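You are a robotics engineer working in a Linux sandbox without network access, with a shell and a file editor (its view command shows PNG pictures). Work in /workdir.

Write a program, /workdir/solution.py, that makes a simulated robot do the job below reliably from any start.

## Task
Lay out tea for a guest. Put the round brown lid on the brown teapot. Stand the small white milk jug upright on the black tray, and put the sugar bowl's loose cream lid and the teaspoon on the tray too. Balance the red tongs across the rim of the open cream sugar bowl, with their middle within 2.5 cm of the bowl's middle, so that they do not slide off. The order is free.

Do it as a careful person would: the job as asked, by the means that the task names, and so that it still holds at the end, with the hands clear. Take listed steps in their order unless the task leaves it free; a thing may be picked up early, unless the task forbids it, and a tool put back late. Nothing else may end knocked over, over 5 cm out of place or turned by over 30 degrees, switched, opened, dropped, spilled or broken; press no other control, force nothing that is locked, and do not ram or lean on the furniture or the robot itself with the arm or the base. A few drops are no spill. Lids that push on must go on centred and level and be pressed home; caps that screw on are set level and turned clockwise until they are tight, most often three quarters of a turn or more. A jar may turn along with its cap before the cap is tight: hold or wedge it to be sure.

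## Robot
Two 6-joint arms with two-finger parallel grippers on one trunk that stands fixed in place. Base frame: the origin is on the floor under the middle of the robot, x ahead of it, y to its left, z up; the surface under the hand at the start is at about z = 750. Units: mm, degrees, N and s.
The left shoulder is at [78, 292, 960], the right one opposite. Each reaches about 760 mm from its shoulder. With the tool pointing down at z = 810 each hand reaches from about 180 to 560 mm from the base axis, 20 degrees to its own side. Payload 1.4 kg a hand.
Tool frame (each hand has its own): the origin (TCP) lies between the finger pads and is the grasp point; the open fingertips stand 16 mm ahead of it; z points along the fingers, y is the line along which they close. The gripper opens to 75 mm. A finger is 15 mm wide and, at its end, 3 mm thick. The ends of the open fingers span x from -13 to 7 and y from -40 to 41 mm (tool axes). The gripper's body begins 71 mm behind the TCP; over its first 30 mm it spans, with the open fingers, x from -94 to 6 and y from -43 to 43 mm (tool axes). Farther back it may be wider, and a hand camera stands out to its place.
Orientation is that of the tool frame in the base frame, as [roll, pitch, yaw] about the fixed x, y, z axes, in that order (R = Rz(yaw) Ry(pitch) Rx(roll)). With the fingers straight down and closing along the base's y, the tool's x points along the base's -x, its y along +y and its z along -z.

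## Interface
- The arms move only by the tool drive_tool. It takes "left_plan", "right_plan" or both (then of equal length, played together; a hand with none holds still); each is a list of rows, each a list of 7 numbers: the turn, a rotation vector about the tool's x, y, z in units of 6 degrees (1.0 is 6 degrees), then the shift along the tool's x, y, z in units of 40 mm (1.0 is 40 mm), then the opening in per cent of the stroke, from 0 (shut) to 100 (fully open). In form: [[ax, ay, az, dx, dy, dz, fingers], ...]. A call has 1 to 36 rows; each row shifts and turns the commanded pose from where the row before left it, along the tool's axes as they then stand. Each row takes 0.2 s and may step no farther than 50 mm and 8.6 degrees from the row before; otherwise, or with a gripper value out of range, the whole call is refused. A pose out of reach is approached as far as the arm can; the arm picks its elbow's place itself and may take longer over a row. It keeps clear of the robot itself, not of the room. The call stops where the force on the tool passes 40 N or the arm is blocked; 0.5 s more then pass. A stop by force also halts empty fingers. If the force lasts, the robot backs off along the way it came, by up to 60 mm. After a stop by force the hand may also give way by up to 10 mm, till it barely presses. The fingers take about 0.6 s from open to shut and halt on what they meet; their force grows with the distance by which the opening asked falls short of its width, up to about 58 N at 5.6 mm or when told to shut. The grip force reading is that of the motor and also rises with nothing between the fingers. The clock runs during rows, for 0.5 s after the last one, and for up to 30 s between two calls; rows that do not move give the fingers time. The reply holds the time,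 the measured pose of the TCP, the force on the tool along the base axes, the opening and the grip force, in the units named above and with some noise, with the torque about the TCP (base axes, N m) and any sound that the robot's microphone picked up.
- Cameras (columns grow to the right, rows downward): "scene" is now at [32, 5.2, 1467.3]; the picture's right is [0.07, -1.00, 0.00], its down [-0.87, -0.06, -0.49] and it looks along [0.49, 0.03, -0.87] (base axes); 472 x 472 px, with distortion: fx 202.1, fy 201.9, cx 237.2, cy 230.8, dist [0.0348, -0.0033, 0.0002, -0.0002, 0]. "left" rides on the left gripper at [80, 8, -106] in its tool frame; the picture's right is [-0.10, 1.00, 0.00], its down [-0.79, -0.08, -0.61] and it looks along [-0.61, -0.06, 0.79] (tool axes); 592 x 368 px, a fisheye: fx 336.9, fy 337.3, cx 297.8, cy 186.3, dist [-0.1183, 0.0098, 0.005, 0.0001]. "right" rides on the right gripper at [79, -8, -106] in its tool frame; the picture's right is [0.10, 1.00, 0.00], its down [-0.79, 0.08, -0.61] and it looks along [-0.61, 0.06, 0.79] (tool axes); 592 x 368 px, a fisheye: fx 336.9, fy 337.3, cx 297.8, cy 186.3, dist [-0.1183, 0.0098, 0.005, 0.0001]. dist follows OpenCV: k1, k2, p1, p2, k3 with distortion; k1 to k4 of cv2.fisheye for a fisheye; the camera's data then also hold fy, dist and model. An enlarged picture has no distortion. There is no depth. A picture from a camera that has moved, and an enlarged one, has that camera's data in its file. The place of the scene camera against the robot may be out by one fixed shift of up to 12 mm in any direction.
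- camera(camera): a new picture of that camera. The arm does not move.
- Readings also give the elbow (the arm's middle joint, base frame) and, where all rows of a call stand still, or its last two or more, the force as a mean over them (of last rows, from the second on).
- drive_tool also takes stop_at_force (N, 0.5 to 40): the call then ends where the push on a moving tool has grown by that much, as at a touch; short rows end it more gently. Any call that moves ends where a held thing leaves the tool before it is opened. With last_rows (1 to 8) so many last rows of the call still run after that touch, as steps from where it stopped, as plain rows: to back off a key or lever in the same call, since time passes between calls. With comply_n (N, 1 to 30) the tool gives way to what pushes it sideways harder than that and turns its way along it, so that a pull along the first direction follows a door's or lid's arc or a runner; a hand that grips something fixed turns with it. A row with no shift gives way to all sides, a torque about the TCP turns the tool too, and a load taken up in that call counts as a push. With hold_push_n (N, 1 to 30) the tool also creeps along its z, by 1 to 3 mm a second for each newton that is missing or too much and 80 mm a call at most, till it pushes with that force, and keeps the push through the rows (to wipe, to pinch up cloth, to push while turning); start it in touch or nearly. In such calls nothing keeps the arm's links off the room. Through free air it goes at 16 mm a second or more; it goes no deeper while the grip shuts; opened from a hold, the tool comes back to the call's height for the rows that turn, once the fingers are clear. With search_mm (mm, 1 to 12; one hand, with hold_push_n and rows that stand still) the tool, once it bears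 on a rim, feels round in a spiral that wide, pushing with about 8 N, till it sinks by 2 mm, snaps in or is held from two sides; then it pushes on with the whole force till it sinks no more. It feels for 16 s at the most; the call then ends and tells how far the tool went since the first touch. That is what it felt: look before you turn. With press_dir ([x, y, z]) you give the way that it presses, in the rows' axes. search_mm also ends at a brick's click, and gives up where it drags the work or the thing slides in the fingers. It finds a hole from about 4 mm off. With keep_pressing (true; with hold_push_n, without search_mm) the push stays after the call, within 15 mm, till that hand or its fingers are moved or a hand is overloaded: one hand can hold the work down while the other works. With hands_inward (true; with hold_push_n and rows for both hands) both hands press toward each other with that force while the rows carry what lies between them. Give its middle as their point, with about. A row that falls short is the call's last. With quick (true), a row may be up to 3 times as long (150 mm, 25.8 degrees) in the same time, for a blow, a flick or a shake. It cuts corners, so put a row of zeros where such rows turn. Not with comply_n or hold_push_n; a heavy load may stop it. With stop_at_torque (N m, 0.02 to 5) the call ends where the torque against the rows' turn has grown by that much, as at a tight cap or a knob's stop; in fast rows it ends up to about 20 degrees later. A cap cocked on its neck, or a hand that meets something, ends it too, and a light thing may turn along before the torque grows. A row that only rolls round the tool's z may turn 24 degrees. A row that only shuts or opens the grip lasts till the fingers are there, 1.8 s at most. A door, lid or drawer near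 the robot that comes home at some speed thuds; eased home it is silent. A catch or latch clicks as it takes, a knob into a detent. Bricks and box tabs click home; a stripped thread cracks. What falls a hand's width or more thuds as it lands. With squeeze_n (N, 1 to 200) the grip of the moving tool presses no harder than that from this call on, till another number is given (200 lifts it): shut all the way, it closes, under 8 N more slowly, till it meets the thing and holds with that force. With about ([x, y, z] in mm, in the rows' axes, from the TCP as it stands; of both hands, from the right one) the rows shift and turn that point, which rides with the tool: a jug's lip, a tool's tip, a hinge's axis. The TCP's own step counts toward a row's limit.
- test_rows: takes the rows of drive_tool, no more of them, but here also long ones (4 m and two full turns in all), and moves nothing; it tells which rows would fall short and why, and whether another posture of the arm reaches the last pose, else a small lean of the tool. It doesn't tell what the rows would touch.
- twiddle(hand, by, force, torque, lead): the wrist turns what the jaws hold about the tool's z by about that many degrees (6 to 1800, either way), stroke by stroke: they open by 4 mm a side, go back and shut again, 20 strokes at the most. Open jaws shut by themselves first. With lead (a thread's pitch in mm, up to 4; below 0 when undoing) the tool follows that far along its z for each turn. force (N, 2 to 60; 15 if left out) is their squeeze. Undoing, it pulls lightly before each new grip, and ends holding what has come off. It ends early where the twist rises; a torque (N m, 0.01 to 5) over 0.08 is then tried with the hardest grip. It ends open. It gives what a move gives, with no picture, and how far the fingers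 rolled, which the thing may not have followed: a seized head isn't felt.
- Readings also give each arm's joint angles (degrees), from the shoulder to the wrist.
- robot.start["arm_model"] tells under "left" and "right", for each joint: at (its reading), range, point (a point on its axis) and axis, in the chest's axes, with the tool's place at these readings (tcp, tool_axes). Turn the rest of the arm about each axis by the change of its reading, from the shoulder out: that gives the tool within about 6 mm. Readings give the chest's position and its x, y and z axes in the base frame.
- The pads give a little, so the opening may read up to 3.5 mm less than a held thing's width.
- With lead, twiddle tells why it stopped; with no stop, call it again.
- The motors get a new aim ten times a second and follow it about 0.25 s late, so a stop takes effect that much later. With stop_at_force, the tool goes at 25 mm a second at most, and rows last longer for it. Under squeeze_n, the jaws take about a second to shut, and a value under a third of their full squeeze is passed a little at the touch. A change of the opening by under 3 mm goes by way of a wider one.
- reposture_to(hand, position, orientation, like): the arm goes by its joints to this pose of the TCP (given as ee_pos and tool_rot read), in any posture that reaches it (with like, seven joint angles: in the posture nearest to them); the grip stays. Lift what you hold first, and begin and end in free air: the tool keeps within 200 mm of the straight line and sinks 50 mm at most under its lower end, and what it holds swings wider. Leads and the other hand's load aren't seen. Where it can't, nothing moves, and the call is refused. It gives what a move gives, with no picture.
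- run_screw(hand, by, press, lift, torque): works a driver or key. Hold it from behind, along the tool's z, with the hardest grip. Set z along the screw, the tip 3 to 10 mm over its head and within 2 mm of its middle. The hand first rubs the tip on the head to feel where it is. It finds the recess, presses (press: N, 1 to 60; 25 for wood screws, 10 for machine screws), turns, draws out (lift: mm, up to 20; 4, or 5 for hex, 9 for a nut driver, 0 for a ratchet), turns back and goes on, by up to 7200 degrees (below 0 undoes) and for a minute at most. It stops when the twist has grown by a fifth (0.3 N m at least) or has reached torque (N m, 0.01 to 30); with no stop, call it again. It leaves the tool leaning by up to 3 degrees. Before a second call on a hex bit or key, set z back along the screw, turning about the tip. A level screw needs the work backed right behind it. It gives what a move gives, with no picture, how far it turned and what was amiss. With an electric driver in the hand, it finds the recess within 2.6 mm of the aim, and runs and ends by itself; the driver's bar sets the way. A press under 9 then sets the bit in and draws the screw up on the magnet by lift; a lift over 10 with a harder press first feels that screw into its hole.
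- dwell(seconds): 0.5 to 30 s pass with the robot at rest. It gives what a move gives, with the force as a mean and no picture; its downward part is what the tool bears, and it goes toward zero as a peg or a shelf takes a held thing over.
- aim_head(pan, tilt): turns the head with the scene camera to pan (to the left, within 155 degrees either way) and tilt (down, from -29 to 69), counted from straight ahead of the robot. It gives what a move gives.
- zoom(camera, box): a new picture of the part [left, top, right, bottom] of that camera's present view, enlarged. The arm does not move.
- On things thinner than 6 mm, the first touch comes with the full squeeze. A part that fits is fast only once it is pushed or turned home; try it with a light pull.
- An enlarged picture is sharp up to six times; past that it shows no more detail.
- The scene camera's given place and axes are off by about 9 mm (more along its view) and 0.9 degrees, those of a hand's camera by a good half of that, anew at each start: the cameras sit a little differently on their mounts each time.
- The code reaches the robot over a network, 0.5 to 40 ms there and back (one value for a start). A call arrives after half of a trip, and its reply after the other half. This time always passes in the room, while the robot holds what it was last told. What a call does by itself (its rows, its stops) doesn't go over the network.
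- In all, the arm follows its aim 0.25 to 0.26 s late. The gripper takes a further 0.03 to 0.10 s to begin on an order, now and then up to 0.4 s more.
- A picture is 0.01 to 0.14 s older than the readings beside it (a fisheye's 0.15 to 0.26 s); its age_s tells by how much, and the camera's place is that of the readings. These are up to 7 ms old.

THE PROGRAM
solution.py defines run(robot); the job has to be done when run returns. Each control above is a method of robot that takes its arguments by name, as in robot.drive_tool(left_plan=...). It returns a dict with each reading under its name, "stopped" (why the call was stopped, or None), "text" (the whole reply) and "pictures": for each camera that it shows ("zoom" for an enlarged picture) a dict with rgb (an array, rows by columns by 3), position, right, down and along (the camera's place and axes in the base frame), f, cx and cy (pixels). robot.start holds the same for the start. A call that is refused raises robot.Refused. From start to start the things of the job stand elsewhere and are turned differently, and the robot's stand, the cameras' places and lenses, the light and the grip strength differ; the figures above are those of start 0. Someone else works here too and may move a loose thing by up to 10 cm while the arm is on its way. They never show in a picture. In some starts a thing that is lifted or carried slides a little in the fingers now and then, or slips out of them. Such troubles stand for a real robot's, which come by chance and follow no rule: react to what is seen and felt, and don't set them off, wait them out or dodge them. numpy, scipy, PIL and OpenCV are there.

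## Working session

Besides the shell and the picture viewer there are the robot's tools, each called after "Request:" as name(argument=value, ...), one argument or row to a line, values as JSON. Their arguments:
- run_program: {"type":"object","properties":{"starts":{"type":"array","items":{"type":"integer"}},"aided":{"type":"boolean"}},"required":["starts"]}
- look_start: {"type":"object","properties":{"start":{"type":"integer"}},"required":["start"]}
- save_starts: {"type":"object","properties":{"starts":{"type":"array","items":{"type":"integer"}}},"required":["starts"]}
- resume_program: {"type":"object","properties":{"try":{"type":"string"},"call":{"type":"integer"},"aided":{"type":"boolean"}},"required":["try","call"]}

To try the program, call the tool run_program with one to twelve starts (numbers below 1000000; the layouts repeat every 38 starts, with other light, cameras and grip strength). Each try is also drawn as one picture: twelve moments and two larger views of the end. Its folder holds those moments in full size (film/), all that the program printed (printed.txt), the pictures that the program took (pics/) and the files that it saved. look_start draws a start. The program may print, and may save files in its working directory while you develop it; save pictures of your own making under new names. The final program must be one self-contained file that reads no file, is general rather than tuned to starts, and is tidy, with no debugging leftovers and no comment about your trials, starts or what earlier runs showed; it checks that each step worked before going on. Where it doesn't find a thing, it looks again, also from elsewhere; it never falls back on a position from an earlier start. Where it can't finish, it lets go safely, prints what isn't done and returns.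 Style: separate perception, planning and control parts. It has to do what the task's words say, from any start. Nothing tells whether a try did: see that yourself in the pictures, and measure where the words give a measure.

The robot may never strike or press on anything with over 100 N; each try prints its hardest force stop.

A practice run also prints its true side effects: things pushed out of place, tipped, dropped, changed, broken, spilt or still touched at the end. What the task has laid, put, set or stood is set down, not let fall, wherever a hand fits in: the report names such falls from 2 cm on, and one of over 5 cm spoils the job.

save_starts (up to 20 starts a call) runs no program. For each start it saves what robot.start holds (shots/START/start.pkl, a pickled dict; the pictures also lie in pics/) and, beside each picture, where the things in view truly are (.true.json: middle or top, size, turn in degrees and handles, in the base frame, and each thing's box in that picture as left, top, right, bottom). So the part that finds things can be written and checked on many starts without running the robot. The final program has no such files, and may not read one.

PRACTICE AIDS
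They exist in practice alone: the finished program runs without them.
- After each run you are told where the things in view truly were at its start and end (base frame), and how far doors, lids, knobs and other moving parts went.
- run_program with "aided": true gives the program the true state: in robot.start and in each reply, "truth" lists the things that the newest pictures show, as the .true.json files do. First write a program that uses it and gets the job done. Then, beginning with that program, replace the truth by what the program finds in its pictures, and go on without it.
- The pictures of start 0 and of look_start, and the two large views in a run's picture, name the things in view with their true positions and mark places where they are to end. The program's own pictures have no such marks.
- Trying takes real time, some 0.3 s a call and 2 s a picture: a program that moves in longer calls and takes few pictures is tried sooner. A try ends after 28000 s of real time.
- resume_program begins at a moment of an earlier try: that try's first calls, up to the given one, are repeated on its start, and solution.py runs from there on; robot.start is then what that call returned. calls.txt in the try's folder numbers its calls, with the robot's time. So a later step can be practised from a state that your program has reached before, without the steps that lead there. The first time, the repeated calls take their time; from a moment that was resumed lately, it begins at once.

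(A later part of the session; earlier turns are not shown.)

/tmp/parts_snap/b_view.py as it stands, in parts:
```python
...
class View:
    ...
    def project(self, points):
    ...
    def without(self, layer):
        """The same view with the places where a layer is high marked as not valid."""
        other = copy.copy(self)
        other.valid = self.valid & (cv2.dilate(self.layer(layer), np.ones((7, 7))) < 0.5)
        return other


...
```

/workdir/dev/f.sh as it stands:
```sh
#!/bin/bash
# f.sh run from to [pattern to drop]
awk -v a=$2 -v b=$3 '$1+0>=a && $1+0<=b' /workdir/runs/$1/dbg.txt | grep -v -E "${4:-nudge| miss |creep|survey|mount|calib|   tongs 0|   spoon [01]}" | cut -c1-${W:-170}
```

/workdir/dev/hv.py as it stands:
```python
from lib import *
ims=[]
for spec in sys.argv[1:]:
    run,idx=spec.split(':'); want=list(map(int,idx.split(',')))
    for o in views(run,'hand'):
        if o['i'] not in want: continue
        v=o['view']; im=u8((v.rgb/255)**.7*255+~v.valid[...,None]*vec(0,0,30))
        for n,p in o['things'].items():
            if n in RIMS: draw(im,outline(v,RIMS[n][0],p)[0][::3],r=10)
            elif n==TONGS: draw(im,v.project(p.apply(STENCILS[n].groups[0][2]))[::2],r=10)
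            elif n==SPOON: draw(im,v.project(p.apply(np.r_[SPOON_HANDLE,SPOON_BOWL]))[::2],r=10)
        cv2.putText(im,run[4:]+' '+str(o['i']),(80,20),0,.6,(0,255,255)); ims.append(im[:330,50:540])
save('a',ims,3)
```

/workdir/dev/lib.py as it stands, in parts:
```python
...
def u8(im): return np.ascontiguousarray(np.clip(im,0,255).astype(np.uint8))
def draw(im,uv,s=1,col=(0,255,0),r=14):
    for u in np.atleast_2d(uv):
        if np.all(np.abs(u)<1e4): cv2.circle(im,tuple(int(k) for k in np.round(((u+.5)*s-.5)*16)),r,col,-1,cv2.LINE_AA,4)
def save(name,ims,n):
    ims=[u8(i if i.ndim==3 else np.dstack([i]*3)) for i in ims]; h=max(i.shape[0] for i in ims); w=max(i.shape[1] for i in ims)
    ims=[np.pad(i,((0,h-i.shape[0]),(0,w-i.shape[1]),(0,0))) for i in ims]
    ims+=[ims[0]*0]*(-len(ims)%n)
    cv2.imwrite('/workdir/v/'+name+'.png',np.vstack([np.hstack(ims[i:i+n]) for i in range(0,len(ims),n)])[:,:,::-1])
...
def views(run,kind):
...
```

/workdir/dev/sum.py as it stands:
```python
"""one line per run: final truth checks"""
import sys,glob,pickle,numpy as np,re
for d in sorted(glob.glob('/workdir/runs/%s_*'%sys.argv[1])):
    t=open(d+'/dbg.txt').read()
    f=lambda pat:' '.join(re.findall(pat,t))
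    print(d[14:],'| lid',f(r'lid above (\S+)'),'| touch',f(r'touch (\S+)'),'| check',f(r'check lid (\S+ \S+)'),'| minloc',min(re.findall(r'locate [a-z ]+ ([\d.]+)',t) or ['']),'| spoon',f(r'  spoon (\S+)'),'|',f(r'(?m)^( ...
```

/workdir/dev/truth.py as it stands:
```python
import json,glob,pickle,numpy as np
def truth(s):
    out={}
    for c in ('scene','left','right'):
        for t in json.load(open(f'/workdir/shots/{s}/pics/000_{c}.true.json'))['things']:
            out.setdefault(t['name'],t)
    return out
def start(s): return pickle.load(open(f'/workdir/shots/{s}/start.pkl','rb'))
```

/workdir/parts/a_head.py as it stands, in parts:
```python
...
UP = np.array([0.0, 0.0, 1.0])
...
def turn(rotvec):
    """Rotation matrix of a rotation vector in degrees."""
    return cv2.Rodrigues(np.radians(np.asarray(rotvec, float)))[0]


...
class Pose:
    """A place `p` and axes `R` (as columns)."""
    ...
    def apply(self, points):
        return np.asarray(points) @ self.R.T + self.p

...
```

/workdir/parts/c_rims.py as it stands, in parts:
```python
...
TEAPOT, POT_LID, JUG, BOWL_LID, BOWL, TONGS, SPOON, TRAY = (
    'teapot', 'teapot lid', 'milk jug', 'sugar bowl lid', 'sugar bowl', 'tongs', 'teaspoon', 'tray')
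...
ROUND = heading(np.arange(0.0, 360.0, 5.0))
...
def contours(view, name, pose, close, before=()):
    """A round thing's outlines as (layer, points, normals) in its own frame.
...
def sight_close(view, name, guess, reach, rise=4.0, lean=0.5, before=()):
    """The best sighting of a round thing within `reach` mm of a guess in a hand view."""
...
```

Request:
run_program(
  starts=[41,14,16,18,20,21,22,23,24,26,27,29],
  aided=true,
)

```text
start 41: the program ran to its end; ended at 388 s after 412 calls; force stops 0; side effects: none; picture: runs/021_start41/film.png
truly, at the start (base frame, mm): teapot lid middle [552.0, 225.0, 770.0], turned 73.0 degrees; teapot middle [679.0, 453.0, 797.0], turned 180.0 degrees; milk jug middle [558.0, -60.0, 800.0], turned 0.0 degrees; tea tray top [410.0, -270.0, 755.0], turned -90.0 degrees; sugar bowl lid middle [567.0, 121.0, 768.0], turned 11.0 degrees; teaspoon middle [400.0, 59.0, 757.0], turned -12.0 degrees; tongs middle [346.0, 349.0, 765.0], turned -90.0 degrees; sugar bowl middle [429.0, 190.0, 782.0], turned 102.0 degrees; leather tray middle [410.0, -270.0, 761.0], turned -90.0 degrees; top desk drawer middle [459.0, 80.0, 613.0], slid to 0.0 (shut 0.0, open 360.0)
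truly, at the end (base frame, mm): teapot lid middle [678.0, 454.0, 854.0], turned 107.0 degrees; teapot middle [679.0, 453.0, 797.0], turned 180.0 degrees; milk jug middle [432.0, -346.0, 805.0], turned -15.0 degrees; tea tray top [410.0, -270.0, 755.0], turned -90.0 degrees; sugar bowl lid middle [375.0, -188.0, 773.0], turned -57.0 degrees; teaspoon middle [434.0, -264.0, 762.0], turned 27.0 degrees; tongs middle [420.0, 186.0, 824.0], turned 164.0 degrees; sugar bowl middle [429.0, 190.0, 782.0], turned 102.0 degrees; leather tray middle [410.0, -270.0, 761.0], turned -90.0 degrees; tea bag middle [547.0, -510.0, 760.0]
truly, parts that move: top desk drawer slides from 0 (shut) to 360 (open) mm: 0 at the start, 0 to 0 on the way, 0 at the end; kettle lid turns from 0 (shut) to 80 (open) degrees: 0 at the start, 0 to 0 on the way, 0 at the end; kettle switch turns from 0 (shut) to 14 (open) degrees: 0 at the start, 0 to 0 on the way, 0 at the end; desk light switch rocker turns from -7 (shut) to 7 (open) degrees: 7 at the start, 7 to 7 on the way, 7 at the end; kettle lid button slides from 0 (shut) to 3 (open) mm: -0 at the start, -0 to -0 on the way, -0 at the end; earbud case lid turns from 0 (shut) to 100 (open) degrees: -0 at the start, -0 to -0 on the way, -0 at the end; middle desk drawer slides from 0 (shut) to 360 (open) mm: 0 at the start, 0 to 0 on the way, 0 at the end
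Moving the teapot lid: the teapot lid is not where it was.
Tea is laid out.

start 14: the program ran to its end; ended at 524 s after 540 calls; force stops 0; side effects: sugar bowl lid was let fall 3 cm into its place; picture: runs/021_start14/film.png
truly, at the start (base frame, mm): teapot lid middle [617.0, 255.0, 770.0], turned -20.0 degrees; teapot middle [633.0, 432.0, 797.0], turned 86.0 degrees; milk jug middle [572.0, -1.0, 800.0], turned -7.0 degrees; tea tray top [410.0, -220.0, 755.0], turned -90.0 degrees; sugar bowl lid middle [520.0, 143.0, 768.0], turned -76.0 degrees; teaspoon middle [369.0, -4.0, 757.0], turned -18.0 degrees; tongs middle [389.0, 379.0, 765.0], turned -90.0 degrees; sugar bowl middle [357.0, 185.0, 782.0], turned -68.0 degrees; leather tray middle [410.0, -220.0, 761.0], turned -90.0 degrees; top desk drawer middle [459.0, 130.0, 613.0], slid to 0.0 (shut 0.0, open 360.0)
truly, at the end (base frame, mm): teapot lid middle [635.0, 436.0, 854.0], turned -2.0 degrees; teapot middle [633.0, 432.0, 797.0], turned 86.0 degrees; milk jug middle [430.0, -294.0, 805.0], turned 11.0 degrees; tea tray top [410.0, -220.0, 755.0], turned -90.0 degrees; sugar bowl lid middle [440.0, -2.0, 768.0], turned -74.0 degrees; teaspoon middle [399.0, -163.0, 762.0], turned -57.0 degrees; tongs middle [350.0, 176.0, 824.0], turned 158.0 degrees; sugar bowl middle [357.0, 185.0, 782.0], turned -68.0 degrees; leather tray middle [410.0, -220.0, 761.0], turned -90.0 degrees; tea bag middle [547.0, -460.0, 760.0]
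truly, parts that move: top desk drawer slides from 0 (shut) to 360 (open) mm: 0 at the start, 0 to 0 on the way, 0 at the end; kettle lid turns from 0 (shut) to 80 (open) degrees: 0 at the start, 0 to 0 on the way, 0 at the end; kettle switch turns from 0 (shut) to 14 (open) degrees: 0 at the start, 0 to 0 on the way, 0 at the end; desk light switch rocker turns from -7 (shut) to 7 (open) degrees: 7 at the start, 7 to 7 on the way, 7 at the end; kettle lid button slides from 0 (shut) to 3 (open) mm: -0 at the start, -0 to -0 on the way, -0 at the end; earbud case lid turns from 0 (shut) to 100 (open) degrees: -0 at the start, -0 to -0 on the way, -0 at the end; middle desk drawer slides from 0 (shut) to 360 (open) mm: 0 at the start, 0 to 0 on the way, 0 at the end
Moving the sugar bowl lid: the sugar bowl lid is not in the hand (0 mm between the fingers).
Moving the sugar bowl lid: the sugar bowl lid is not where it was.
Moving the sugar bowl lid: the sugar bowl lid is not where it was.
Moving the sugar bowl lid: the sugar bowl lid is not where it was.
Moving the sugar bowl lid: the sugar bowl lid is not where it was.
Moving the sugar bowl lid: the sugar bowl lid is not where it was.
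Moving the sugar bowl lid: the sugar bowl lid is not where it was.
Moving the milk jug: the milk jug is not in the hand (28 mm between the fingers).
Not done: the sugar bowl's lid is not on the tray.

start 16: the program ran to its end; ended at 375 s after 391 calls; force stops 0; side effects: none; picture: runs/021_start16/film.png
truly, at the start (base frame, mm): teapot lid middle [629.0, 251.0, 770.0], turned 94.0 degrees; teapot middle [677.0, 400.0, 797.0], turned 0.0 degrees; milk jug middle [663.0, -42.0, 800.0], turned 176.0 degrees; tea tray top [430.0, -178.0, 755.0], turned -74.0 degrees; sugar bowl lid middle [636.0, 74.0, 768.0], turned -26.0 degrees; teaspoon middle [405.0, 71.0, 757.0], turned -14.0 degrees; tongs middle [508.0, 385.0, 765.0], turned -90.0 degrees; sugar bowl middle [448.0, 232.0, 782.0], turned -109.0 degrees; leather tray middle [430.0, -178.0, 761.0], turned -74.0 degrees
truly, at the end (base frame, mm): teapot lid middle [680.0, 402.0, 854.0], turned 68.0 degrees; teapot middle [677.0, 400.0, 797.0], turned 0.0 degrees; milk jug middle [443.0, -249.0, 805.0], turned -179.0 degrees; tea tray top [430.0, -178.0, 755.0], turned -74.0 degrees; sugar bowl lid middle [412.0, -103.0, 773.0], turned -54.0 degrees; teaspoon middle [447.0, -192.0, 762.0], turned 15.0 degrees; tongs middle [446.0, 236.0, 824.0], turned -9.0 degrees; sugar bowl middle [448.0, 232.0, 782.0], turned -109.0 degrees; leather tray middle [430.0, -178.0, 761.0], turned -74.0 degrees; tea bag middle [597.0, -460.0, 760.0]
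truly, parts that move: top desk drawer slides from 0 (shut) to 360 (open) mm: 0 at the start, 0 to 0 on the way, 0 at the end; kettle lid turns from 0 (shut) to 80 (open) degrees: 0 at the start, 0 to 0 on the way, 0 at the end; kettle lid button slides from 0 (shut) to 3 (open) mm: -0 at the start, -0 to -0 on the way, -0 at the end; kettle switch turns from 0 (shut) to 14 (open) degrees: 0 at the start, 0 to 0 on the way, 0 at the end; earbud case lid turns from 0 (shut) to 100 (open) degrees: -0 at the start, -0 to -0 on the way, -0 at the end; middle desk drawer slides from 0 (shut) to 360 (open) mm: 0 at the start, 0 to 0 on the way, 0 at the end
Tea is laid out.

start 18: the program ran to its end; ended at 361 s after 365 calls; force stops 0; side effects: none; picture: runs/021_start18/film.png
truly, at the start (base frame, mm): teapot lid middle [519.0, 299.0, 770.0], turned -106.0 degrees; teapot middle [640.0, 386.0, 797.0], turned 90.0 degrees; milk jug middle [574.0, -77.0, 800.0], turned -90.0 degrees; tea tray top [340.0, -266.0, 755.0], turned -88.0 degrees; sugar bowl lid middle [648.0, 77.0, 768.0], turned 159.0 degrees; teaspoon middle [348.0, 33.0, 757.0], turned -108.0 degrees; tongs middle [453.0, 439.0, 765.0], turned -90.0 degrees; sugar bowl middle [354.0, 252.0, 782.0], turned 169.0 degrees; leather tray middle [340.0, -266.0, 761.0], turned -88.0 degrees; top desk drawer middle [459.0, 80.0, 613.0], slid to 0.0 (shut 0.0, open 360.0); mobile phone middle [613.0, 579.0, 755.0], turned -84.0 degrees
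truly, at the end (base frame, mm): teapot lid middle [641.0, 390.0, 854.0], turned -77.0 degrees; teapot middle [640.0, 386.0, 797.0], turned 90.0 degrees; milk jug middle [372.0, -352.0, 805.0], turned -162.0 degrees; tea tray top [340.0, -266.0, 755.0], turned -88.0 degrees; sugar bowl lid middle [316.0, -185.0, 773.0], turned 118.0 degrees; teaspoon middle [363.0, -263.0, 762.0], turned -155.0 degrees; tongs middle [345.0, 248.0, 824.0], turned 171.0 degrees; sugar bowl middle [354.0, 252.0, 782.0], turned 169.0 degrees; leather tray middle [340.0, -266.0, 761.0], turned -88.0 degrees; tea bag middle [547.0, -510.0, 760.0]
truly, parts that move: top desk drawer slides from 0 (shut) to 360 (open) mm: 0 at the start, 0 to 0 on the way, 0 at the end; kettle lid turns from 0 (shut) to 80 (open) degrees: 0 at the start, 0 to 0 on the way, 0 at the end; kettle switch turns from 0 (shut) to 14 (open) degrees: 0 at the start, 0 to 0 on the way, 0 at the end; kettle lid button slides from 0 (shut) to 3 (open) mm: -0 at the start, -0 to -0 on the way, -0 at the end; desk light switch rocker turns from -7 (shut) to 7 (open) degrees: 7 at the start, 7 to 7 on the way, 7 at the end; earbud case lid turns from 0 (shut) to 100 (open) degrees: -0 at the start, -0 to -0 on the way, -0 at the end; middle desk drawer slides from 0 (shut) to 360 (open) mm: 0 at the start, 0 to 0 on the way, 0 at the end
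Tea is laid out.

start 20: the program ran to its end; ended at 364 s after 378 calls; force stops 0; side effects: none; picture: runs/021_start20/film.png
truly, at the start (base frame, mm): teapot lid middle [572.0, 275.0, 770.0], turned 55.0 degrees; teapot middle [627.0, 400.0, 797.0], turned 0.0 degrees; milk jug middle [600.0, -13.0, 800.0], turned -5.0 degrees; tea tray top [410.0, -220.0, 755.0], turned -90.0 degrees; sugar bowl lid middle [550.0, 96.0, 768.0], turned 165.0 degrees; teaspoon middle [302.0, 26.0, 757.0], turned 20.0 degrees; tongs middle [402.0, 530.0, 765.0], turned -90.0 degrees; sugar bowl middle [379.0, 210.0, 782.0], turned -52.0 degrees; leather tray middle [410.0, -220.0, 761.0], turned -90.0 degrees; top desk drawer middle [459.0, 130.0, 613.0], slid to 0.0 (shut 0.0, open 360.0)
truly, at the end (base frame, mm): teapot lid middle [631.0, 401.0, 854.0], turned 77.0 degrees; teapot middle [627.0, 400.0, 797.0], turned 0.0 degrees; milk jug middle [452.0, -307.0, 805.0], turned -36.0 degrees; tea tray top [410.0, -220.0, 755.0], turned -90.0 degrees; sugar bowl lid middle [378.0, -143.0, 773.0], turned 123.0 degrees; teaspoon middle [427.0, -220.0, 762.0], turned 33.0 degrees; tongs middle [366.0, 208.0, 824.0], turned 164.0 degrees; sugar bowl middle [379.0, 210.0, 782.0], turned -52.0 degrees; leather tray middle [410.0, -220.0, 761.0], turned -90.0 degrees; tea bag middle [547.0, -460.0, 760.0]
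truly, parts that move: top desk drawer slides from 0 (shut) to 360 (open) mm: 0 at the start, 0 to 0 on the way, 0 at the end; kettle lid turns from 0 (shut) to 80 (open) degrees: 0 at the start, 0 to 0 on the way, 0 at the end; kettle switch turns from 0 (shut) to 14 (open) degrees: 0 at the start, 0 to 0 on the way, 0 at the end; kettle lid button slides from 0 (shut) to 3 (open) mm: -0 at the start, -0 to -0 on the way, -0 at the end; desk light switch rocker turns from -7 (shut) to 7 (open) degrees: 7 at the start, 7 to 7 on the way, 7 at the end; earbud case lid turns from 0 (shut) to 100 (open) degrees: -0 at the start, -0 to -0 on the way, -0 at the end; middle desk drawer slides from 0 (shut) to 360 (open) mm: 0 at the start, 0 to 0 on the way, 0 at the end
Tea is laid out.

start 21: the program ran to its end; ended at 385 s after 385 calls; force stops 0; side effects: none; picture: runs/021_start21/film.png
truly, at the start (base frame, mm): teapot lid middle [522.0, 122.0, 770.0], turned -20.0 degrees; teapot middle [641.0, 298.0, 797.0], turned 91.0 degrees; milk jug middle [558.0, -110.0, 800.0], turned 0.0 degrees; tea tray top [410.0, -320.0, 755.0], turned -90.0 degrees; sugar bowl lid middle [634.0, 5.0, 768.0], turned -54.0 degrees; teaspoon middle [392.0, -20.0, 757.0], turned 168.0 degrees; tongs middle [414.0, 349.0, 765.0], turned -90.0 degrees; sugar bowl middle [381.0, 79.0, 782.0], turned -161.0 degrees; leather tray middle [410.0, -320.0, 761.0], turned -90.0 degrees; mobile phone middle [613.0, 529.0, 755.0], turned -84.0 degrees
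truly, at the end (base frame, mm): teapot lid middle [641.0, 302.0, 854.0], turned 2.0 degrees; teapot middle [641.0, 298.0, 797.0], turned 91.0 degrees; milk jug middle [428.0, -407.0, 805.0], turned -29.0 degrees; tea tray top [410.0, -320.0, 755.0], turned -90.0 degrees; sugar bowl lid middle [377.0, -244.0, 773.0], turned -48.0 degrees; teaspoon middle [413.0, -340.0, 762.0], turned 173.0 degrees; tongs middle [371.0, 79.0, 824.0], turned 144.0 degrees; sugar bowl middle [381.0, 79.0, 782.0], turned -161.0 degrees; leather tray middle [410.0, -320.0, 761.0], turned -90.0 degrees; tea bag middle [547.0, -560.0, 760.0]
truly, parts that move: kettle lid turns from 0 (shut) to 80 (open) degrees: 0 at the start, 0 to 0 on the way, 0 at the end; top desk drawer slides from 0 (shut) to 360 (open) mm: 0 at the start, 0 to 0 on the way, 0 at the end; kettle switch turns from 0 (shut) to 14 (open) degrees: 0 at the start, 0 to 0 on the way, 0 at the end; desk light switch rocker turns from -7 (shut) to 7 (open) degrees: 7 at the start, 7 to 7 on the way, 7 at the end; earbud case lid turns from 0 (shut) to 100 (open) degrees: -0 at the start, -0 to -0 on the way, -0 at the end; kettle lid button slides from 0 (shut) to 3 (open) mm: -0 at the start, -0 to -0 on the way, -0 at the end; middle desk drawer slides from 0 (shut) to 360 (open) mm: 0 at the start, 0 to 0 on the way, 0 at the end
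Moving the sugar bowl lid: the sugar bowl lid is not where it was.
Tea is laid out.

start 22: the program ran to its end; ended at 344 s after 364 calls; force stops 0; side effects: none; picture: runs/021_start22/film.png
truly, at the start (base frame, mm): teapot lid middle [497.0, 118.0, 770.0], turned -131.0 degrees; teapot middle [634.0, 381.0, 797.0], turned 4.0 degrees; milk jug middle [551.0, -110.0, 800.0], turned -17.0 degrees; tea tray top [343.0, -316.0, 755.0], turned 95.0 degrees; sugar bowl lid middle [597.0, 2.0, 768.0], turned -88.0 degrees; teaspoon middle [408.0, 3.0, 757.0], turned 176.0 degrees; tongs middle [425.0, 359.0, 765.0], turned -90.0 degrees; sugar bowl middle [340.0, 109.0, 782.0], turned -131.0 degrees; leather tray middle [343.0, -316.0, 761.0], turned 95.0 degrees; mobile phone middle [563.0, 529.0, 755.0], turned -84.0 degrees; top desk drawer middle [409.0, 30.0, 613.0], slid to 0.0 (shut 0.0, open 360.0); cleaning cloth middle [645.0, -311.0, 755.0], its own corners [[497.0, -262.0, 751.0], [633.0, -445.0, 751.0], [776.0, -370.0, 754.0], [644.0, -192.0, 773.0]], 66% lying open
truly, at the end (base frame, mm): teapot lid middle [635.0, 382.0, 854.0], turned -89.0 degrees; teapot middle [634.0, 381.0, 797.0], turned 4.0 degrees; milk jug middle [352.0, -406.0, 805.0], turned -30.0 degrees; tea tray top [343.0, -316.0, 755.0], turned 95.0 degrees; sugar bowl lid middle [327.0, -243.0, 773.0], turned -124.0 degrees; teaspoon middle [349.0, -336.0, 762.0], turned 172.0 degrees; tongs middle [329.0, 109.0, 824.0], turned 145.0 degrees; sugar bowl middle [340.0, 109.0, 782.0], turned -131.0 degrees; leather tray middle [343.0, -316.0, 761.0], turned 95.0 degrees; tea bag middle [497.0, -560.0, 760.0]; tea bag middle [560.0, -558.0, 760.0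]; mobile phone middle [563.0, 529.0, 755.0], turned -84.0 degrees; bamboo dish middle [560.0, -558.0, 757.0], turned -89.0 degrees
truly, parts that move: top desk drawer slides from 0 (shut) to 360 (open) mm: 0 at the start, 0 to 0 on the way, 0 at the end; kettle lid turns from 0 (shut) to 80 (open) degrees: 0 at the start, 0 to 0 on the way, 0 at the end; kettle switch turns from 0 (shut) to 14 (open) degrees: 0 at the start, 0 to 0 on the way, 0 at the end; kettle lid button slides from 0 (shut) to 3 (open) mm: -0 at the start, -0 to -0 on the way, -0 at the end; desk light switch rocker turns from -7 (shut) to 7 (open) degrees: 7 at the start, 7 to 7 on the way, 7 at the end; earbud case lid turns from 0 (shut) to 100 (open) degrees: -0 at the start, -0 to -0 on the way, -0 at the end; middle desk drawer slides from 0 (shut) to 360 (open) mm: 0 at the start, 0 to 0 on the way, 0 at the end
Tea is laid out.

start 23: the program ran to its end; ended at 379 s after 390 calls; force stops 0; side effects: none; picture: runs/021_start23/film.png
truly, at the start (base frame, mm): teapot lid middle [622.0, 204.0, 770.0], turned -22.0 degrees; teapot middle [619.0, 395.0, 797.0], turned -99.0 degrees; milk jug middle [558.0, -60.0, 800.0], turned 0.0 degrees; tea tray top [410.0, -270.0, 755.0], turned -90.0 degrees; sugar bowl lid middle [555.0, 46.0, 768.0], turned -10.0 degrees; teaspoon middle [296.0, 54.0, 757.0], turned 114.0 degrees; tongs middle [450.0, 293.0, 765.0], turned -90.0 degrees; sugar bowl middle [295.0, 300.0, 782.0], turned 36.0 degrees; leather tray middle [410.0, -270.0, 761.0], turned -90.0 degrees; top desk drawer middle [459.0, 80.0, 613.0], slid to 0.0 (shut 0.0, open 360.0)
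truly, at the end (base frame, mm): teapot lid middle [619.0, 393.0, 854.0], turned -3.0 degrees; teapot middle [619.0, 395.0, 797.0], turned -99.0 degrees; milk jug middle [425.0, -350.0, 805.0], turned -13.0 degrees; tea tray top [410.0, -270.0, 755.0], turned -90.0 degrees; sugar bowl lid middle [373.0, -191.0, 773.0], turned -37.0 degrees; teaspoon middle [408.0, -269.0, 762.0], turned 27.0 degrees; tongs middle [289.0, 290.0, 824.0], turned -140.0 degrees; sugar bowl middle [295.0, 300.0, 782.0], turned 36.0 degrees; leather tray middle [410.0, -270.0, 761.0], turned -90.0 degrees; tea bag middle [547.0, -510.0, 760.0]
truly, parts that move: top desk drawer slides from 0 (shut) to 360 (open) mm: 0 at the start, 0 to 0 on the way, 0 at the end; kettle lid turns from 0 (shut) to 80 (open) degrees: 0 at the start, 0 to 0 on the way, 0 at the end; kettle switch turns from 0 (shut) to 14 (open) degrees: 0 at the start, 0 to 0 on the way, 0 at the end; desk light switch rocker turns from -7 (shut) to 7 (open) degrees: 7 at the start, 7 to 7 on the way, 7 at the end; kettle lid button slides from 0 (shut) to 3 (open) mm: -0 at the start, -0 to -0 on the way, -0 at the end; earbud case lid turns from 0 (shut) to 100 (open) degrees: -0 at the start, -0 to -0 on the way, -0 at the end; middle desk drawer slides from 0 (shut) to 360 (open) mm: 0 at the start, 0 to 0 on the way, 0 at the end
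Moving the sugar bowl lid: the sugar bowl lid is not where it was.
Tea is laid out.

start 24: the program ran to its end; ended at 363 s after 384 calls; force stops 0; side effects: none; picture: runs/021_start24/film.png
truly, at the start (base frame, mm): teapot lid middle [486.0, 228.0, 770.0], turned -121.0 degrees; teapot middle [492.0, 454.0, 797.0], turned -98.0 degrees; milk jug middle [508.0, -10.0, 800.0], turned 0.0 degrees; tea tray top [360.0, -220.0, 755.0], turned -90.0 degrees; sugar bowl lid middle [521.0, 102.0, 768.0], turned 128.0 degrees; teaspoon middle [285.0, 5.0, 757.0], turned -170.0 degrees; tongs middle [370.0, 361.0, 765.0], turned -90.0 degrees; sugar bowl middle [309.0, 200.0, 782.0], turned 62.0 degrees; leather tray middle [360.0, -220.0, 761.0], turned -90.0 degrees; top desk drawer middle [409.0, 130.0, 613.0], slid to 0.0 (shut 0.0, open 360.0); mobile phone middle [563.0, 629.0, 755.0], turned -84.0 degrees
truly, at the end (base frame, mm): teapot lid middle [493.0, 452.0, 854.0], turned -72.0 degrees; teapot middle [492.0, 454.0, 797.0], turned -98.0 degrees; milk jug middle [378.0, -300.0, 805.0], turned -14.0 degrees; tea tray top [360.0, -220.0, 755.0], turned -90.0 degrees; sugar bowl lid middle [319.0, -139.0, 773.0], turned 92.0 degrees; teaspoon middle [362.0, -219.0, 762.0], turned -164.0 degrees; tongs middle [309.0, 204.0, 824.0], turned -23.0 degrees; sugar bowl middle [309.0, 200.0, 782.0], turned 62.0 degrees; tea bag middle [497.0, -460.0, 760.0]; leather tray middle [360.0, -220.0, 761.0], turned -90.0 degrees; tea bag middle [560.0, -458.0, 760.0]; bamboo dish middle [560.0, -458.0, 757.0], turned -89.0 degrees; mobile phone middle [563.0, 629.0, 755.0], turned -84.0 degrees
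truly, parts that move: top desk drawer slides from 0 (shut) to 360 (open) mm: 0 at the start, 0 to 0 on the way, 0 at the end; kettle lid turns from 0 (shut) to 80 (open) degrees: 0 at the start, 0 to 0 on the way, 0 at the end; kettle switch turns from 0 (shut) to 14 (open) degrees: 0 at the start, 0 to 0 on the way, 0 at the end; desk light switch rocker turns from -7 (shut) to 7 (open) degrees: 7 at the start, 7 to 7 on the way, 7 at the end; kettle lid button slides from 0 (shut) to 3 (open) mm: -0 at the start, -0 to -0 on the way, -0 at the end; earbud case lid turns from 0 (shut) to 100 (open) degrees: -0 at the start, -0 to -0 on the way, -0 at the end; middle desk drawer slides from 0 (shut) to 360 (open) mm: 0 at the start, 0 to 0 on the way, 0 at the end
Tea is laid out.

start 26: the program ran to its end; ended at 355 s after 364 calls; force stops 0; side effects: none; picture: runs/021_start26/film.png
truly, at the start (base frame, mm): teapot lid middle [519.0, 232.0, 770.0], turned -79.0 degrees; teapot middle [689.0, 479.0, 797.0], turned -168.0 degrees; milk jug middle [630.0, -21.0, 800.0], turned -31.0 degrees; tea tray top [410.0, -220.0, 755.0], turned -90.0 degrees; sugar bowl lid middle [626.0, 115.0, 768.0], turned -132.0 degrees; teaspoon middle [398.0, 11.0, 757.0], turned 8.0 degrees; tongs middle [515.0, 422.0, 765.0], turned -90.0 degrees; sugar bowl middle [288.0, 183.0, 782.0], turned -96.0 degrees; leather tray middle [410.0, -220.0, 761.0], turned -90.0 degrees; top desk drawer middle [459.0, 130.0, 613.0], slid to 0.0 (shut 0.0, open 360.0)
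truly, at the end (base frame, mm): teapot lid middle [684.0, 478.0, 854.0], turned -56.0 degrees; teapot middle [689.0, 479.0, 797.0], turned -168.0 degrees; milk jug middle [429.0, -308.0, 805.0], turned -31.0 degrees; tea tray top [410.0, -220.0, 755.0], turned -90.0 degrees; sugar bowl lid middle [376.0, -144.0, 773.0], turned -168.0 degrees; teaspoon middle [430.0, -215.0, 762.0], turned 34.0 degrees; tongs middle [276.0, 184.0, 824.0], turned 143.0 degrees; sugar bowl middle [288.0, 183.0, 782.0], turned -96.0 degrees; leather tray middle [410.0, -220.0, 761.0], turned -90.0 degrees; tea bag middle [547.0, -460.0, 760.0]
truly, parts that move: top desk drawer slides from 0 (shut) to 360 (open) mm: 0 at the start, 0 to 0 on the way, 0 at the end; kettle lid turns from 0 (shut) to 80 (open) degrees: 0 at the start, 0 to 0 on the way, 0 at the end; kettle switch turns from 0 (shut) to 14 (open) degrees: 0 at the start, 0 to 0 on the way, 0 at the end; desk light switch rocker turns from -7 (shut) to 7 (open) degrees: 7 at the start, 7 to 7 on the way, 7 at the end; kettle lid button slides from 0 (shut) to 3 (open) mm: -0 at the start, -0 to -0 on the way, -0 at the end; earbud case lid turns from 0 (shut) to 100 (open) degrees: -0 at the start, -0 to -0 on the way, -0 at the end; middle desk drawer slides from 0 (shut) to 360 (open) mm: 0 at the start, 0 to 0 on the way, 0 at the end
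Tea is laid out.

start 27: the program ran to its end; ended at 364 s after 379 calls; force stops 0; side effects: none; picture: runs/021_start27/film.png
truly, at the start (base frame, mm): teapot lid middle [631.0, 217.0, 770.0], turned -135.0 degrees; teapot middle [627.0, 350.0, 797.0], turned 0.0 degrees; milk jug middle [558.0, -60.0, 800.0], turned 0.0 degrees; tea tray top [379.0, -252.0, 755.0], turned 178.0 degrees; sugar bowl lid middle [550.0, 63.0, 768.0], turned 58.0 degrees; teaspoon middle [450.0, 37.0, 757.0], turned 100.0 degrees; tongs middle [444.0, 301.0, 765.0], turned -90.0 degrees; sugar bowl middle [351.0, 109.0, 782.0], turned 22.0 degrees; leather tray middle [379.0, -252.0, 761.0], turned 178.0 degrees
truly, at the end (base frame, mm): teapot lid middle [629.0, 350.0, 854.0], turned -142.0 degrees; teapot middle [627.0, 350.0, 797.0], turned 0.0 degrees; milk jug middle [491.0, -293.0, 805.0], turned 68.0 degrees; tea tray top [379.0, -252.0, 755.0], turned 178.0 degrees; sugar bowl lid middle [322.0, -214.0, 773.0], turned 31.0 degrees; teaspoon middle [403.0, -271.0, 762.0], turned 30.0 degrees; tongs middle [343.0, 108.0, 824.0], turned 148.0 degrees; sugar bowl middle [351.0, 109.0, 782.0], turned 22.0 degrees; leather tray middle [379.0, -252.0, 761.0], turned 178.0 degrees; tea bag middle [547.0, -510.0, 760.0]
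truly, parts that move: top desk drawer slides from 0 (shut) to 360 (open) mm: 0 at the start, 0 to 0 on the way, 0 at the end; kettle lid turns from 0 (shut) to 80 (open) degrees: 0 at the start, 0 to 0 on the way, 0 at the end; kettle switch turns from 0 (shut) to 14 (open) degrees: 0 at the start, 0 to 0 on the way, 0 at the end; desk light switch rocker turns from -7 (shut) to 7 (open) degrees: 7 at the start, 7 to 7 on the way, 7 at the end; kettle lid button slides from 0 (shut) to 3 (open) mm: -0 at the start, -0 to -0 on the way, -0 at the end; earbud case lid turns from 0 (shut) to 100 (open) degrees: -0 at the start, -0 to -0 on the way, -0 at the end; middle desk drawer slides from 0 (shut) to 360 (open) mm: 0 at the start, 0 to 0 on the way, 0 at the end
Tea is laid out.

start 29: the program ran to its end; ended at 368 s after 389 calls; force stops 0; side effects: none; picture: runs/021_start29/film.png
truly, at the start (base frame, mm): teapot lid middle [540.0, 210.0, 770.0], turned -110.0 degrees; teapot middle [533.0, 416.0, 797.0], turned 5.0 degrees; milk jug middle [577.0, -11.0, 800.0], turned -2.0 degrees; tea tray top [360.0, -270.0, 755.0], turned -90.0 degrees; sugar bowl lid middle [535.0, 94.0, 768.0], turned -163.0 degrees; teaspoon middle [346.0, 40.0, 757.0], turned 154.0 degrees; tongs middle [369.0, 482.0, 765.0], turned -90.0 degrees; sugar bowl middle [282.0, 253.0, 782.0], turned 90.0 degrees; leather tray middle [360.0, -270.0, 761.0], turned -90.0 degrees; top desk drawer middle [409.0, 80.0, 613.0], slid to 0.0 (shut 0.0, open 360.0)
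truly, at the end (base frame, mm): teapot lid middle [537.0, 416.0, 854.0], turned -86.0 degrees; teapot middle [533.0, 416.0, 797.0], turned 5.0 degrees; milk jug middle [387.0, -354.0, 805.0], turned -21.0 degrees; tea tray top [360.0, -270.0, 755.0], turned -90.0 degrees; sugar bowl lid middle [326.0, -186.0, 773.0], turned 139.0 degrees; teaspoon middle [370.0, -265.0, 762.0], turned -177.0 degrees; tongs middle [279.0, 251.0, 824.0], turned 128.0 degrees; sugar bowl middle [282.0, 253.0, 782.0], turned 90.0 degrees; leather tray middle [360.0, -270.0, 761.0], turned -90.0 degrees; tea bag middle [497.0, -510.0, 760.0]; tea bag middle [560.0, -508.0, 760.0]; bamboo dish middle [560.0, -508.0, 757.0], turned -89.0 degrees; mobile phone middle [563.0, 579.0, 755.0], turned -84.0 degrees
truly, parts that move: top desk drawer slides from 0 (shut) to 360 (open) mm: 0 at the start, 0 to 0 on the way, 0 at the end; kettle lid turns from 0 (shut) to 80 (open) degrees: 0 at the start, 0 to 0 on the way, 0 at the end; kettle switch turns from 0 (shut) to 14 (open) degrees: 0 at the start, 0 to 0 on the way, 0 at the end; desk light switch rocker turns from -7 (shut) to 7 (open) degrees: 7 at the start, 7 to 7 on the way, 7 at the end; kettle lid button slides from 0 (shut) to 3 (open) mm: -0 at the start, -0 to -0 on the way, -0 at the end; earbud case lid turns from 0 (shut) to 100 (open) degrees: -0 at the start, -0 to -0 on the way, -0 at the end; middle desk drawer slides from 0 (shut) to 360 (open) mm: 0 at the start, 0 to 0 on the way, 0 at the end
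Moving the teaspoon: the teaspoon is not where it was.
Tea is laid out.
```

```bash
cd /workdir/dev; python3 sum.py 021 | cut -c1-230; W=170 ./f.sh 021_start14 100 300 | grep -v -E 'TRUE (teaspoon|teapot|tongs)' | head -60; grep survey ../runs/021_start14/dbg.txt | sed -e 's/.*\(.sugar bowl lid.: [^]]*]\).*/\1/'
```

```text
021_start14 | lid -6.6 | touch 4.17 0.3 -0.92 | check 0.63 0.72 | minloc 0.29 | spoon 0.89 1.04 0.72 0.72 0.72 0.72 0.72 0.72 0.72 0.79 0.79 0.83 0.85 | 138 138 160 183 207 235 257 281 355 356 357 398 398
021_start16 | lid -1.07 -6.35 | touch 4.59 -10.57 1.85 -3.61 | check 0.67 0.51 | minloc 0.51 | spoon 0.93 1.08 1.08 1.02 1.07 1.08 | 
021_start18 | lid -4.58 | touch 6.78 -3.76 4.06 -3.33 | check 0.74 0.96 | minloc 0.58 | spoon 0.98 1.13 1.13 0.87 0.88 0.88 | 
021_start20 | lid 2.99 -5.49 | touch 4.18 -5.12 -1.84 -5.53 | check 0.66 0.13 | minloc 0.71 | spoon 0.96 1.11 1.11 0.9 0.97 0.96 | 
021_start21 | lid -6.47 | touch 9.41 -4.18 2.93 -3.49 | check 0.69 0.92 | minloc 0.17 | spoon 1.02 1.18 1.18 1.18 0.84 0.86 0.86 | 113
021_start22 | lid -5.88 | touch 6.76 -2.15 0.6 -2.68 | check 0.63 0.53 | minloc 0.68 | spoon 1.03 1.18 1.18 0.81 0.84 0.84 | 
021_start23 | lid -5.3 | touch 5.61 -6.41 0.89 -1.9 | check 0.61 0.85 | minloc 0.21 | spoon 0.96 1.1 1.1 1.1 0.97 1.03 1.03 | 119
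021_start24 | lid 1.24 -1.58 -8.5 | touch 7.29 -5.95 2.68 -3.53 | check 0.6 0.5 | minloc 0.58 | spoon 1.07 1.22 1.22 1.0 1.0 1.0 | 
021_start26 | lid -3.36 | touch 2.48 -5.76 3.88 -7.85 | check 0.58 0.59 | minloc 0.56 | spoon 0.89 1.04 1.04 0.9 0.93 0.94 | 
021_start27 | lid -2.74 -7.34 | touch 4.88 -3.11 -0.04 -3.22 | check 0.8 0.62 | minloc 0.53 | spoon 0.96 1.1 1.11 0.96 0.96 0.96 | 
021_start29 | lid -6.94 | touch 8.12 -5.49 1.08 6.29 | check 0.75 0.56 | minloc 0.16 | spoon 1.01 1.16 1.16 1.08 0.98 0.97 0.98 | 182
021_start41 | lid -2.12 4.69 -6.42 | touch 4.85 -5.71 0.61 -3.87 | check 0.65 1.07 | minloc 0.34 | spoon 0.9 1.05 1.05 1.05 0.92 0.92 0.92 | 47
112 101.3 MOVE sugar bowl lid left 2.18 True 20.0 [512.15 153.67 789.4 ] [ 373.42 -134.89  755.  ]
119 116.5   locate sugar bowl lid 0.79 [-1.17 -1.03  1.59] [0.01 0.02]
124 119.7   locate sugar bowl lid 0.78 [-0.22  0.49 -0.29] [0.01 0.02]
128 122.6 pad at [ 1.58  0.78 11.31] 751.3
129 124.5 gap 18.8
131        TRUE sugar bowl lid [515. 145. 769.   1.] -76.0 
132        TRUE sugar bowl lid [514. 145. 773.   2.] -76.0 
133        TRUE sugar bowl lid [519. 143. 780.   1.] -76.0 
134        TRUE sugar bowl lid [521. 142. 789.   0.] -76.0 
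135        TRUE sugar bowl lid [520. 143. 793.   0.] -76.0 
137 129.8   held 0.86 [-0.23 -0.05  9.38] tilt [ 0.75 -1.23 -0.28]
137 129.8 carry 2.12 [ 373.42 -134.89  755.  ] 15.11
138        TRUE sugar bowl lid [435.  -6. 776.  15.] -74.0 
138 134.7       stop: stopped in row 21 (left hand): the held thing left the tool; the commanded pose is now the measured one
138 134.7 SETBACK the sugar bowl lid is not in the hand (0 mm between the fingers)
153 143.9 MOVE sugar bowl lid right 3.82 True 35.0 [432.49  -3.85 788.19] [ 373.42 -134.89  755.  ]
160 159.2   locate sugar bowl lid 0.29 [9.39 7.64 9.79] [-0.  0.]
160 159.2 SETBACK the sugar bowl lid is not where it was
176 168.1 MOVE sugar bowl lid right 4.37 True 20.0 [434.02  -2.81 789.4 ] [ 373.42 -134.89  755.  ]
183 182.6   locate sugar bowl lid 0.37 [ 0.18  8.89 -1.05] [0.01 0.01]
183 182.6 SETBACK the sugar bowl lid is not where it was
200 191.9 MOVE sugar bowl lid right 5.4 True 45.0 [432.24  -5.48 787.07] [ 373.2  -134.89  755.  ]
207 208.5   locate sugar bowl lid 0.41 [-4.36 -8.95  5.39] [-0.    0.02]
207 208.5 SETBACK the sugar bowl lid is not where it was
223 218.8 MOVE sugar bowl lid left 6.2 True 25.0 [439.57   3.26 789.06] [ 373.42 -134.89  755.  ]
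230 235.0   locate sugar bowl lid 0.46 [-8.79 -0.09  4.12] [-0.01  0.  ]
235 238.2   locate sugar bowl lid 0.42 [-0.16  1.66  4.75] [0. 0.]
235 238.2 SETBACK the sugar bowl lid is not where it was
250 247.8 MOVE sugar bowl lid right 5.21 True 15.0 [433.6    0.52 793.78] [ 373.42 -134.89  755.  ]
257 262.8   locate sugar bowl lid 0.41 [-1.18  1.71  0.91] [0.01 0.01]
257 262.8 SETBACK the sugar bowl lid is not where it was
274 272.1 MOVE sugar bowl lid right 6.9 True 35.0 [432.29  -3.93 788.19] [ 373.42 -134.89  755.  ]
281 286.5   locate sugar bowl lid 0.32 [-1.18  6.26  5.6 ] [-0.    0.01]
281 286.5 SETBACK the sugar bowl lid is not where it was
297 294.9 MOVE teaspoon left 2.76 True 20.0 [347.36   7.83 767.4 ] [ 391.9  -154.45  755.  ]
'sugar bowl lid': [515.4, 152.7, 750.0, 0.0]
'sugar bowl lid': [515.4, 152.6, 750.0, 0.0]
'sugar bowl lid': [437.0, -0.3, 750.0, 0.0]
'sugar bowl lid': [436.7, -0.7, 750.0, 0.0]
'sugar bowl lid': [436.9, -0.2, 750.0, 0.0]
'sugar bowl lid': [436.9, -0.0, 750.0, 0.0]
'sugar bowl lid': [436.0, 1.4, 754.1, 0.0]
'sugar bowl lid': [436.8, -0.4, 750.0, 0.0]
'sugar bowl lid': [436.9, -0.3, 750.0, 0.0]
'sugar bowl lid': [437.7, 6.3, 750.0, 0.0]
'sugar bowl lid': [437.8, 6.3, 750.0, 0.0]
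'sugar bowl lid': [437.7, 6.3, 750.0, 0.0]
'sugar bowl lid': [437.8, 6.2, 750.0, 0.0]
```

```bash
cd /workdir/dev; grep -E 'TRUE (sugar bowl lid|teaspoon)' ../runs/021_start14/dbg.txt | sed -n '6,12p'; python3 hv.py 021_start14:160,183,207,230,235,257; W=170 ./f.sh 021_start14 345 440 | head -50
```

```text
138        TRUE sugar bowl lid [435.  -6. 776.  15.] -74.0 
138        TRUE teaspoon [363. -11. 760.  13.] -4.0 
321        TRUE sugar bowl lid [435.  -7. 773.  10.] -74.0 
321        TRUE teaspoon [362. -13. 759.   7.] -22.0 
323        TRUE sugar bowl lid [433.  -4. 774.  10.] -80.0 
323        TRUE teaspoon [358.  -8. 761.   7.] -22.0 
324        TRUE sugar bowl lid [437.  -2. 778.  19.] -75.0 
345        TRUE teaspoon [ 399. -165.  763.    6.] -57.0 
345 346.6   touch 4.17
346        TRUE teaspoon [ 398. -165.  767.    7.] -57.0 
347        TRUE teaspoon [ 399. -163.  762.   13.] -57.0 
355 355.6       stop: ch, approached as far as the arm can: row 2 (row 2: the arm can't take that pose from this posture; short by 20.0 mm and 0.0 degrees)
356 356.3       stop: ch, approached as far as the arm can: row 1 (row 1: the arm can't take that pose from this posture; short by 12.0 mm and 0.0 degrees)
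357 357.0       stop: ch, approached as far as the arm can: row 1 (row 1: the arm can't take that pose from this posture; short by 6.0 mm and 0.0 degrees)
367 362.2 MOVE milk jug right 3.29 True 35.0 [546.83  10.42 836.19] [ 413.25 -294.64  755.  ]
370 375.0   locate milk jug 0.74 [ 0.96 -3.64 -0.86] [-0.03  0.01]
376 379.2   locate milk jug 0.7 [ 1.22 -2.05 -0.43] [-0.02  0.  ]
385 385.8 pad at [ 1.23  0.09 11.41] 748.71
386 387.1 gap 62.1
387        TRUE milk jug [571.  -3. 800.   0.] -7.0 
388        TRUE milk jug [564.  -7. 800.   2.] -7.0 
389        TRUE milk jug [565.  -5. 802.   2.] -7.0 
390        TRUE milk jug [571.  -1. 812.   1.] -7.0 
391        TRUE milk jug [570.  -2. 814.   1.] -7.0 
393        TRUE milk jug [571.  -2. 817.   1.] -6.0 
394        TRUE milk jug [571.  -2. 822.   0.] -6.0 
396        TRUE milk jug [571.  -2. 824.   1.] -6.0 
397 394.8   held 0.61 [-3.88  1.49  8.39] tilt [ 1.17 -0.47 -0.82]
397 394.8 carry 3.04 [ 413.25 -294.64  755.  ] 10.07
398        TRUE milk jug [561.  -9. 800.   0.] -7.0 
398 397.1       stop: stopped in row 7 (right hand): the held thing left the tool; the commanded pose is now the measured one
398 397.1 SETBACK the milk jug is not in the hand (28 mm between the fingers)
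414 405.8 MOVE milk jug right 4.22 True 40.0 [536.63   5.19 834.37] [ 413.92 -295.31  755.  ]
417 418.8   locate milk jug 0.75 [-0.41 -3.86  1.03] [-0.02  0.01]
423 423.0   locate milk jug 0.67 [ 2.68 -3.07 -1.5 ] [0.01 0.  ]
431 428.8 pad at [ 1.06  0.96 11.88] 748.23
432 430.1 gap 60.4
433        TRUE milk jug [556. -13. 800.   1.] -7.0 
435        TRUE milk jug [558. -11. 805.   1.] -7.0 
437        TRUE milk jug [558. -10. 808.   1.] -7.0 
438        TRUE milk jug [560.  -9. 809.   1.] -7.0 
439        TRUE milk jug [560.  -9. 815.   1.] -7.0 
440        TRUE milk jug [560.  -9. 819.   1.] -7.0 
```

View /workdir/v/a.png

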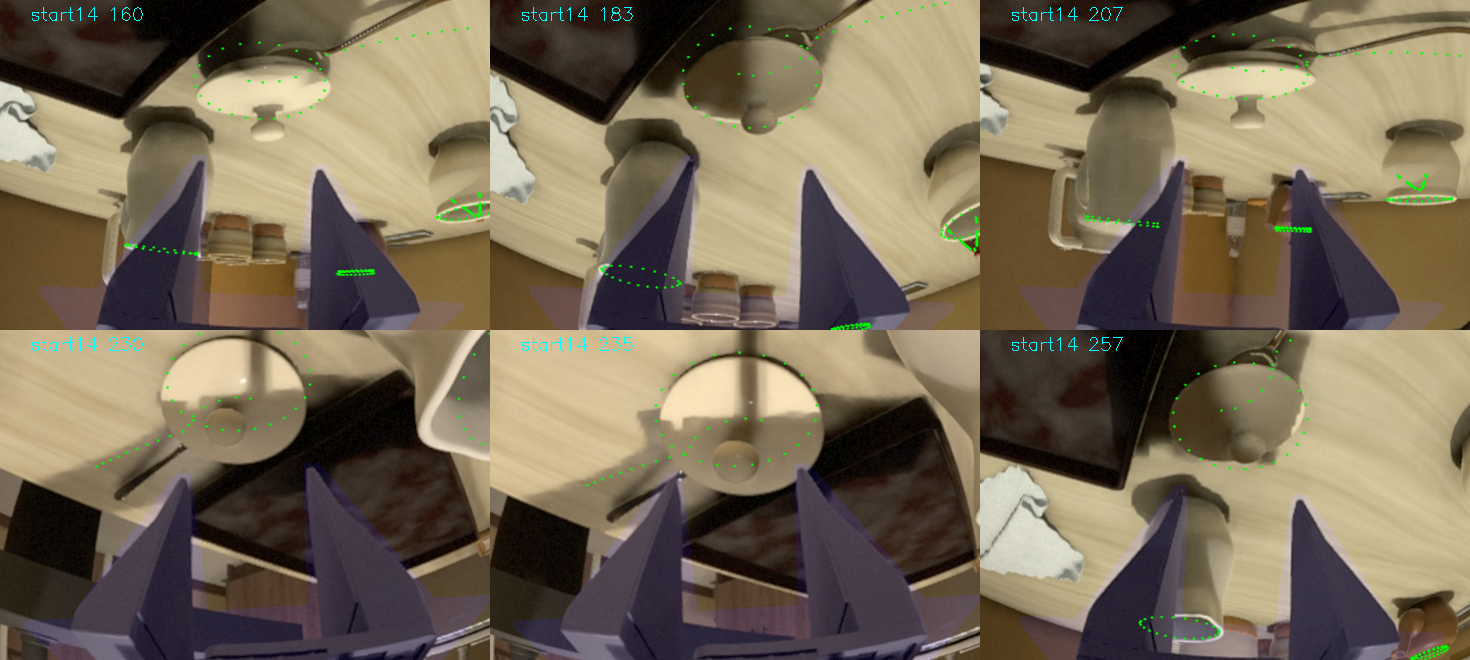

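```bash
cd /workdir/dev; cat > t48.py <<'E'
from lib import *
ims=[]
for spec in sys.argv[1:]:
    run,name,idx=spec.split(':'); want=list(map(int,idx.split(','))); name={'s':BOWL_LID,'p':POT_LID}[name]
    for o in views(run,'hand'):
        if o['i'] not in want: continue
        v=o['view'].without('scarlet'); g=o['things'][name]; t0=time.time()
        a=sight_close(v,name,g,20)
        b=max((sight_close(v,name,Pose(g.p+7*UP,turn(16*axis)),20,4.0,4.0) for axis in ROUND[::9]),key=lambda s:s.support)
        print(run,o['i'],'%.2f %.2f'%(a.support,b.support),b.pose.p-g.p,b.pose.R[:,2],'%.1fs'%(time.time()-t0))
        im=u8((v.rgb/255)**.7*255); draw(im,v.project(b.pose.apply(contours(v,name,b.pose,True)[0][1]))[::2],r=10); ims.append(im[:220,130:470])
save('a',ims,4)
E
grep -B1 'lid is not where' ../runs/02*/dbg.txt | grep locate | grep -v start14 | cut -c1-90; python3 t48.py 021_start14:s:119,160,183,207,230,235,257,281 021_start41:p:47 021_start21:s:113 021_start23:s:119
```

```text
../runs/020_start0/dbg.txt-113 114.4   locate sugar bowl lid 0.29 [-10.99   5.64  -9.65] [
../runs/020_start33/dbg.txt-276 262.1   locate sugar bowl lid 0.29 [-13.57  -4.5   -4.63] 
../runs/021_start21/dbg.txt-113 118.2   locate sugar bowl lid 0.17 [  9.   -10.18   9.01] 
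../runs/021_start23/dbg.txt-119 119.7   locate sugar bowl lid 0.21 [-15.48 -11.69   4.39] 
../runs/021_start41/dbg.txt-47 53.4   locate teapot lid 0.34 [-19.67 -18.15   1.71] [-0.  
021_start14 119 0.79 0.63 [-3.05 -0.1   2.08] [0.02 0.12 0.99] 0.7s
021_start14 160 0.29 0.79 [-3.3  -0.61  6.81] [0.08 0.26 0.96] 0.7s
021_start14 183 0.37 0.66 [-4.42 -1.65  5.73] [0.08 0.23 0.97] 0.6s
021_start14 207 0.41 0.71 [0.02 6.44 3.59] [0.05 0.23 0.97] 0.7s
021_start14 230 0.46 0.81 [-7.98 -4.   12.77] [0.09 0.3  0.95] 0.7s
021_start14 235 0.42 0.85 [-0.72 -4.93  9.35] [0.09 0.3  0.95] 0.6s
021_start14 257 0.41 0.77 [-4.53 -4.88  4.11] [0.08 0.25 0.97] 0.6s
021_start14 281 0.32 0.79 [-3.47 -0.78  6.85] [0.09 0.26 0.96] 0.6s
021_start41 47 0.34 0.34 [-7.51 20.31 17.95] [ 0.34 -0.04  0.94] 0.9s
021_start21 113 0.17 0.29 [20.03 23.71  7.74] [ 0.24 -0.2   0.95] 0.7s
021_start23 119 0.21 0.24 [-15.32 -11.54   2.34] [0.22 0.01 0.98] 0.6s
```

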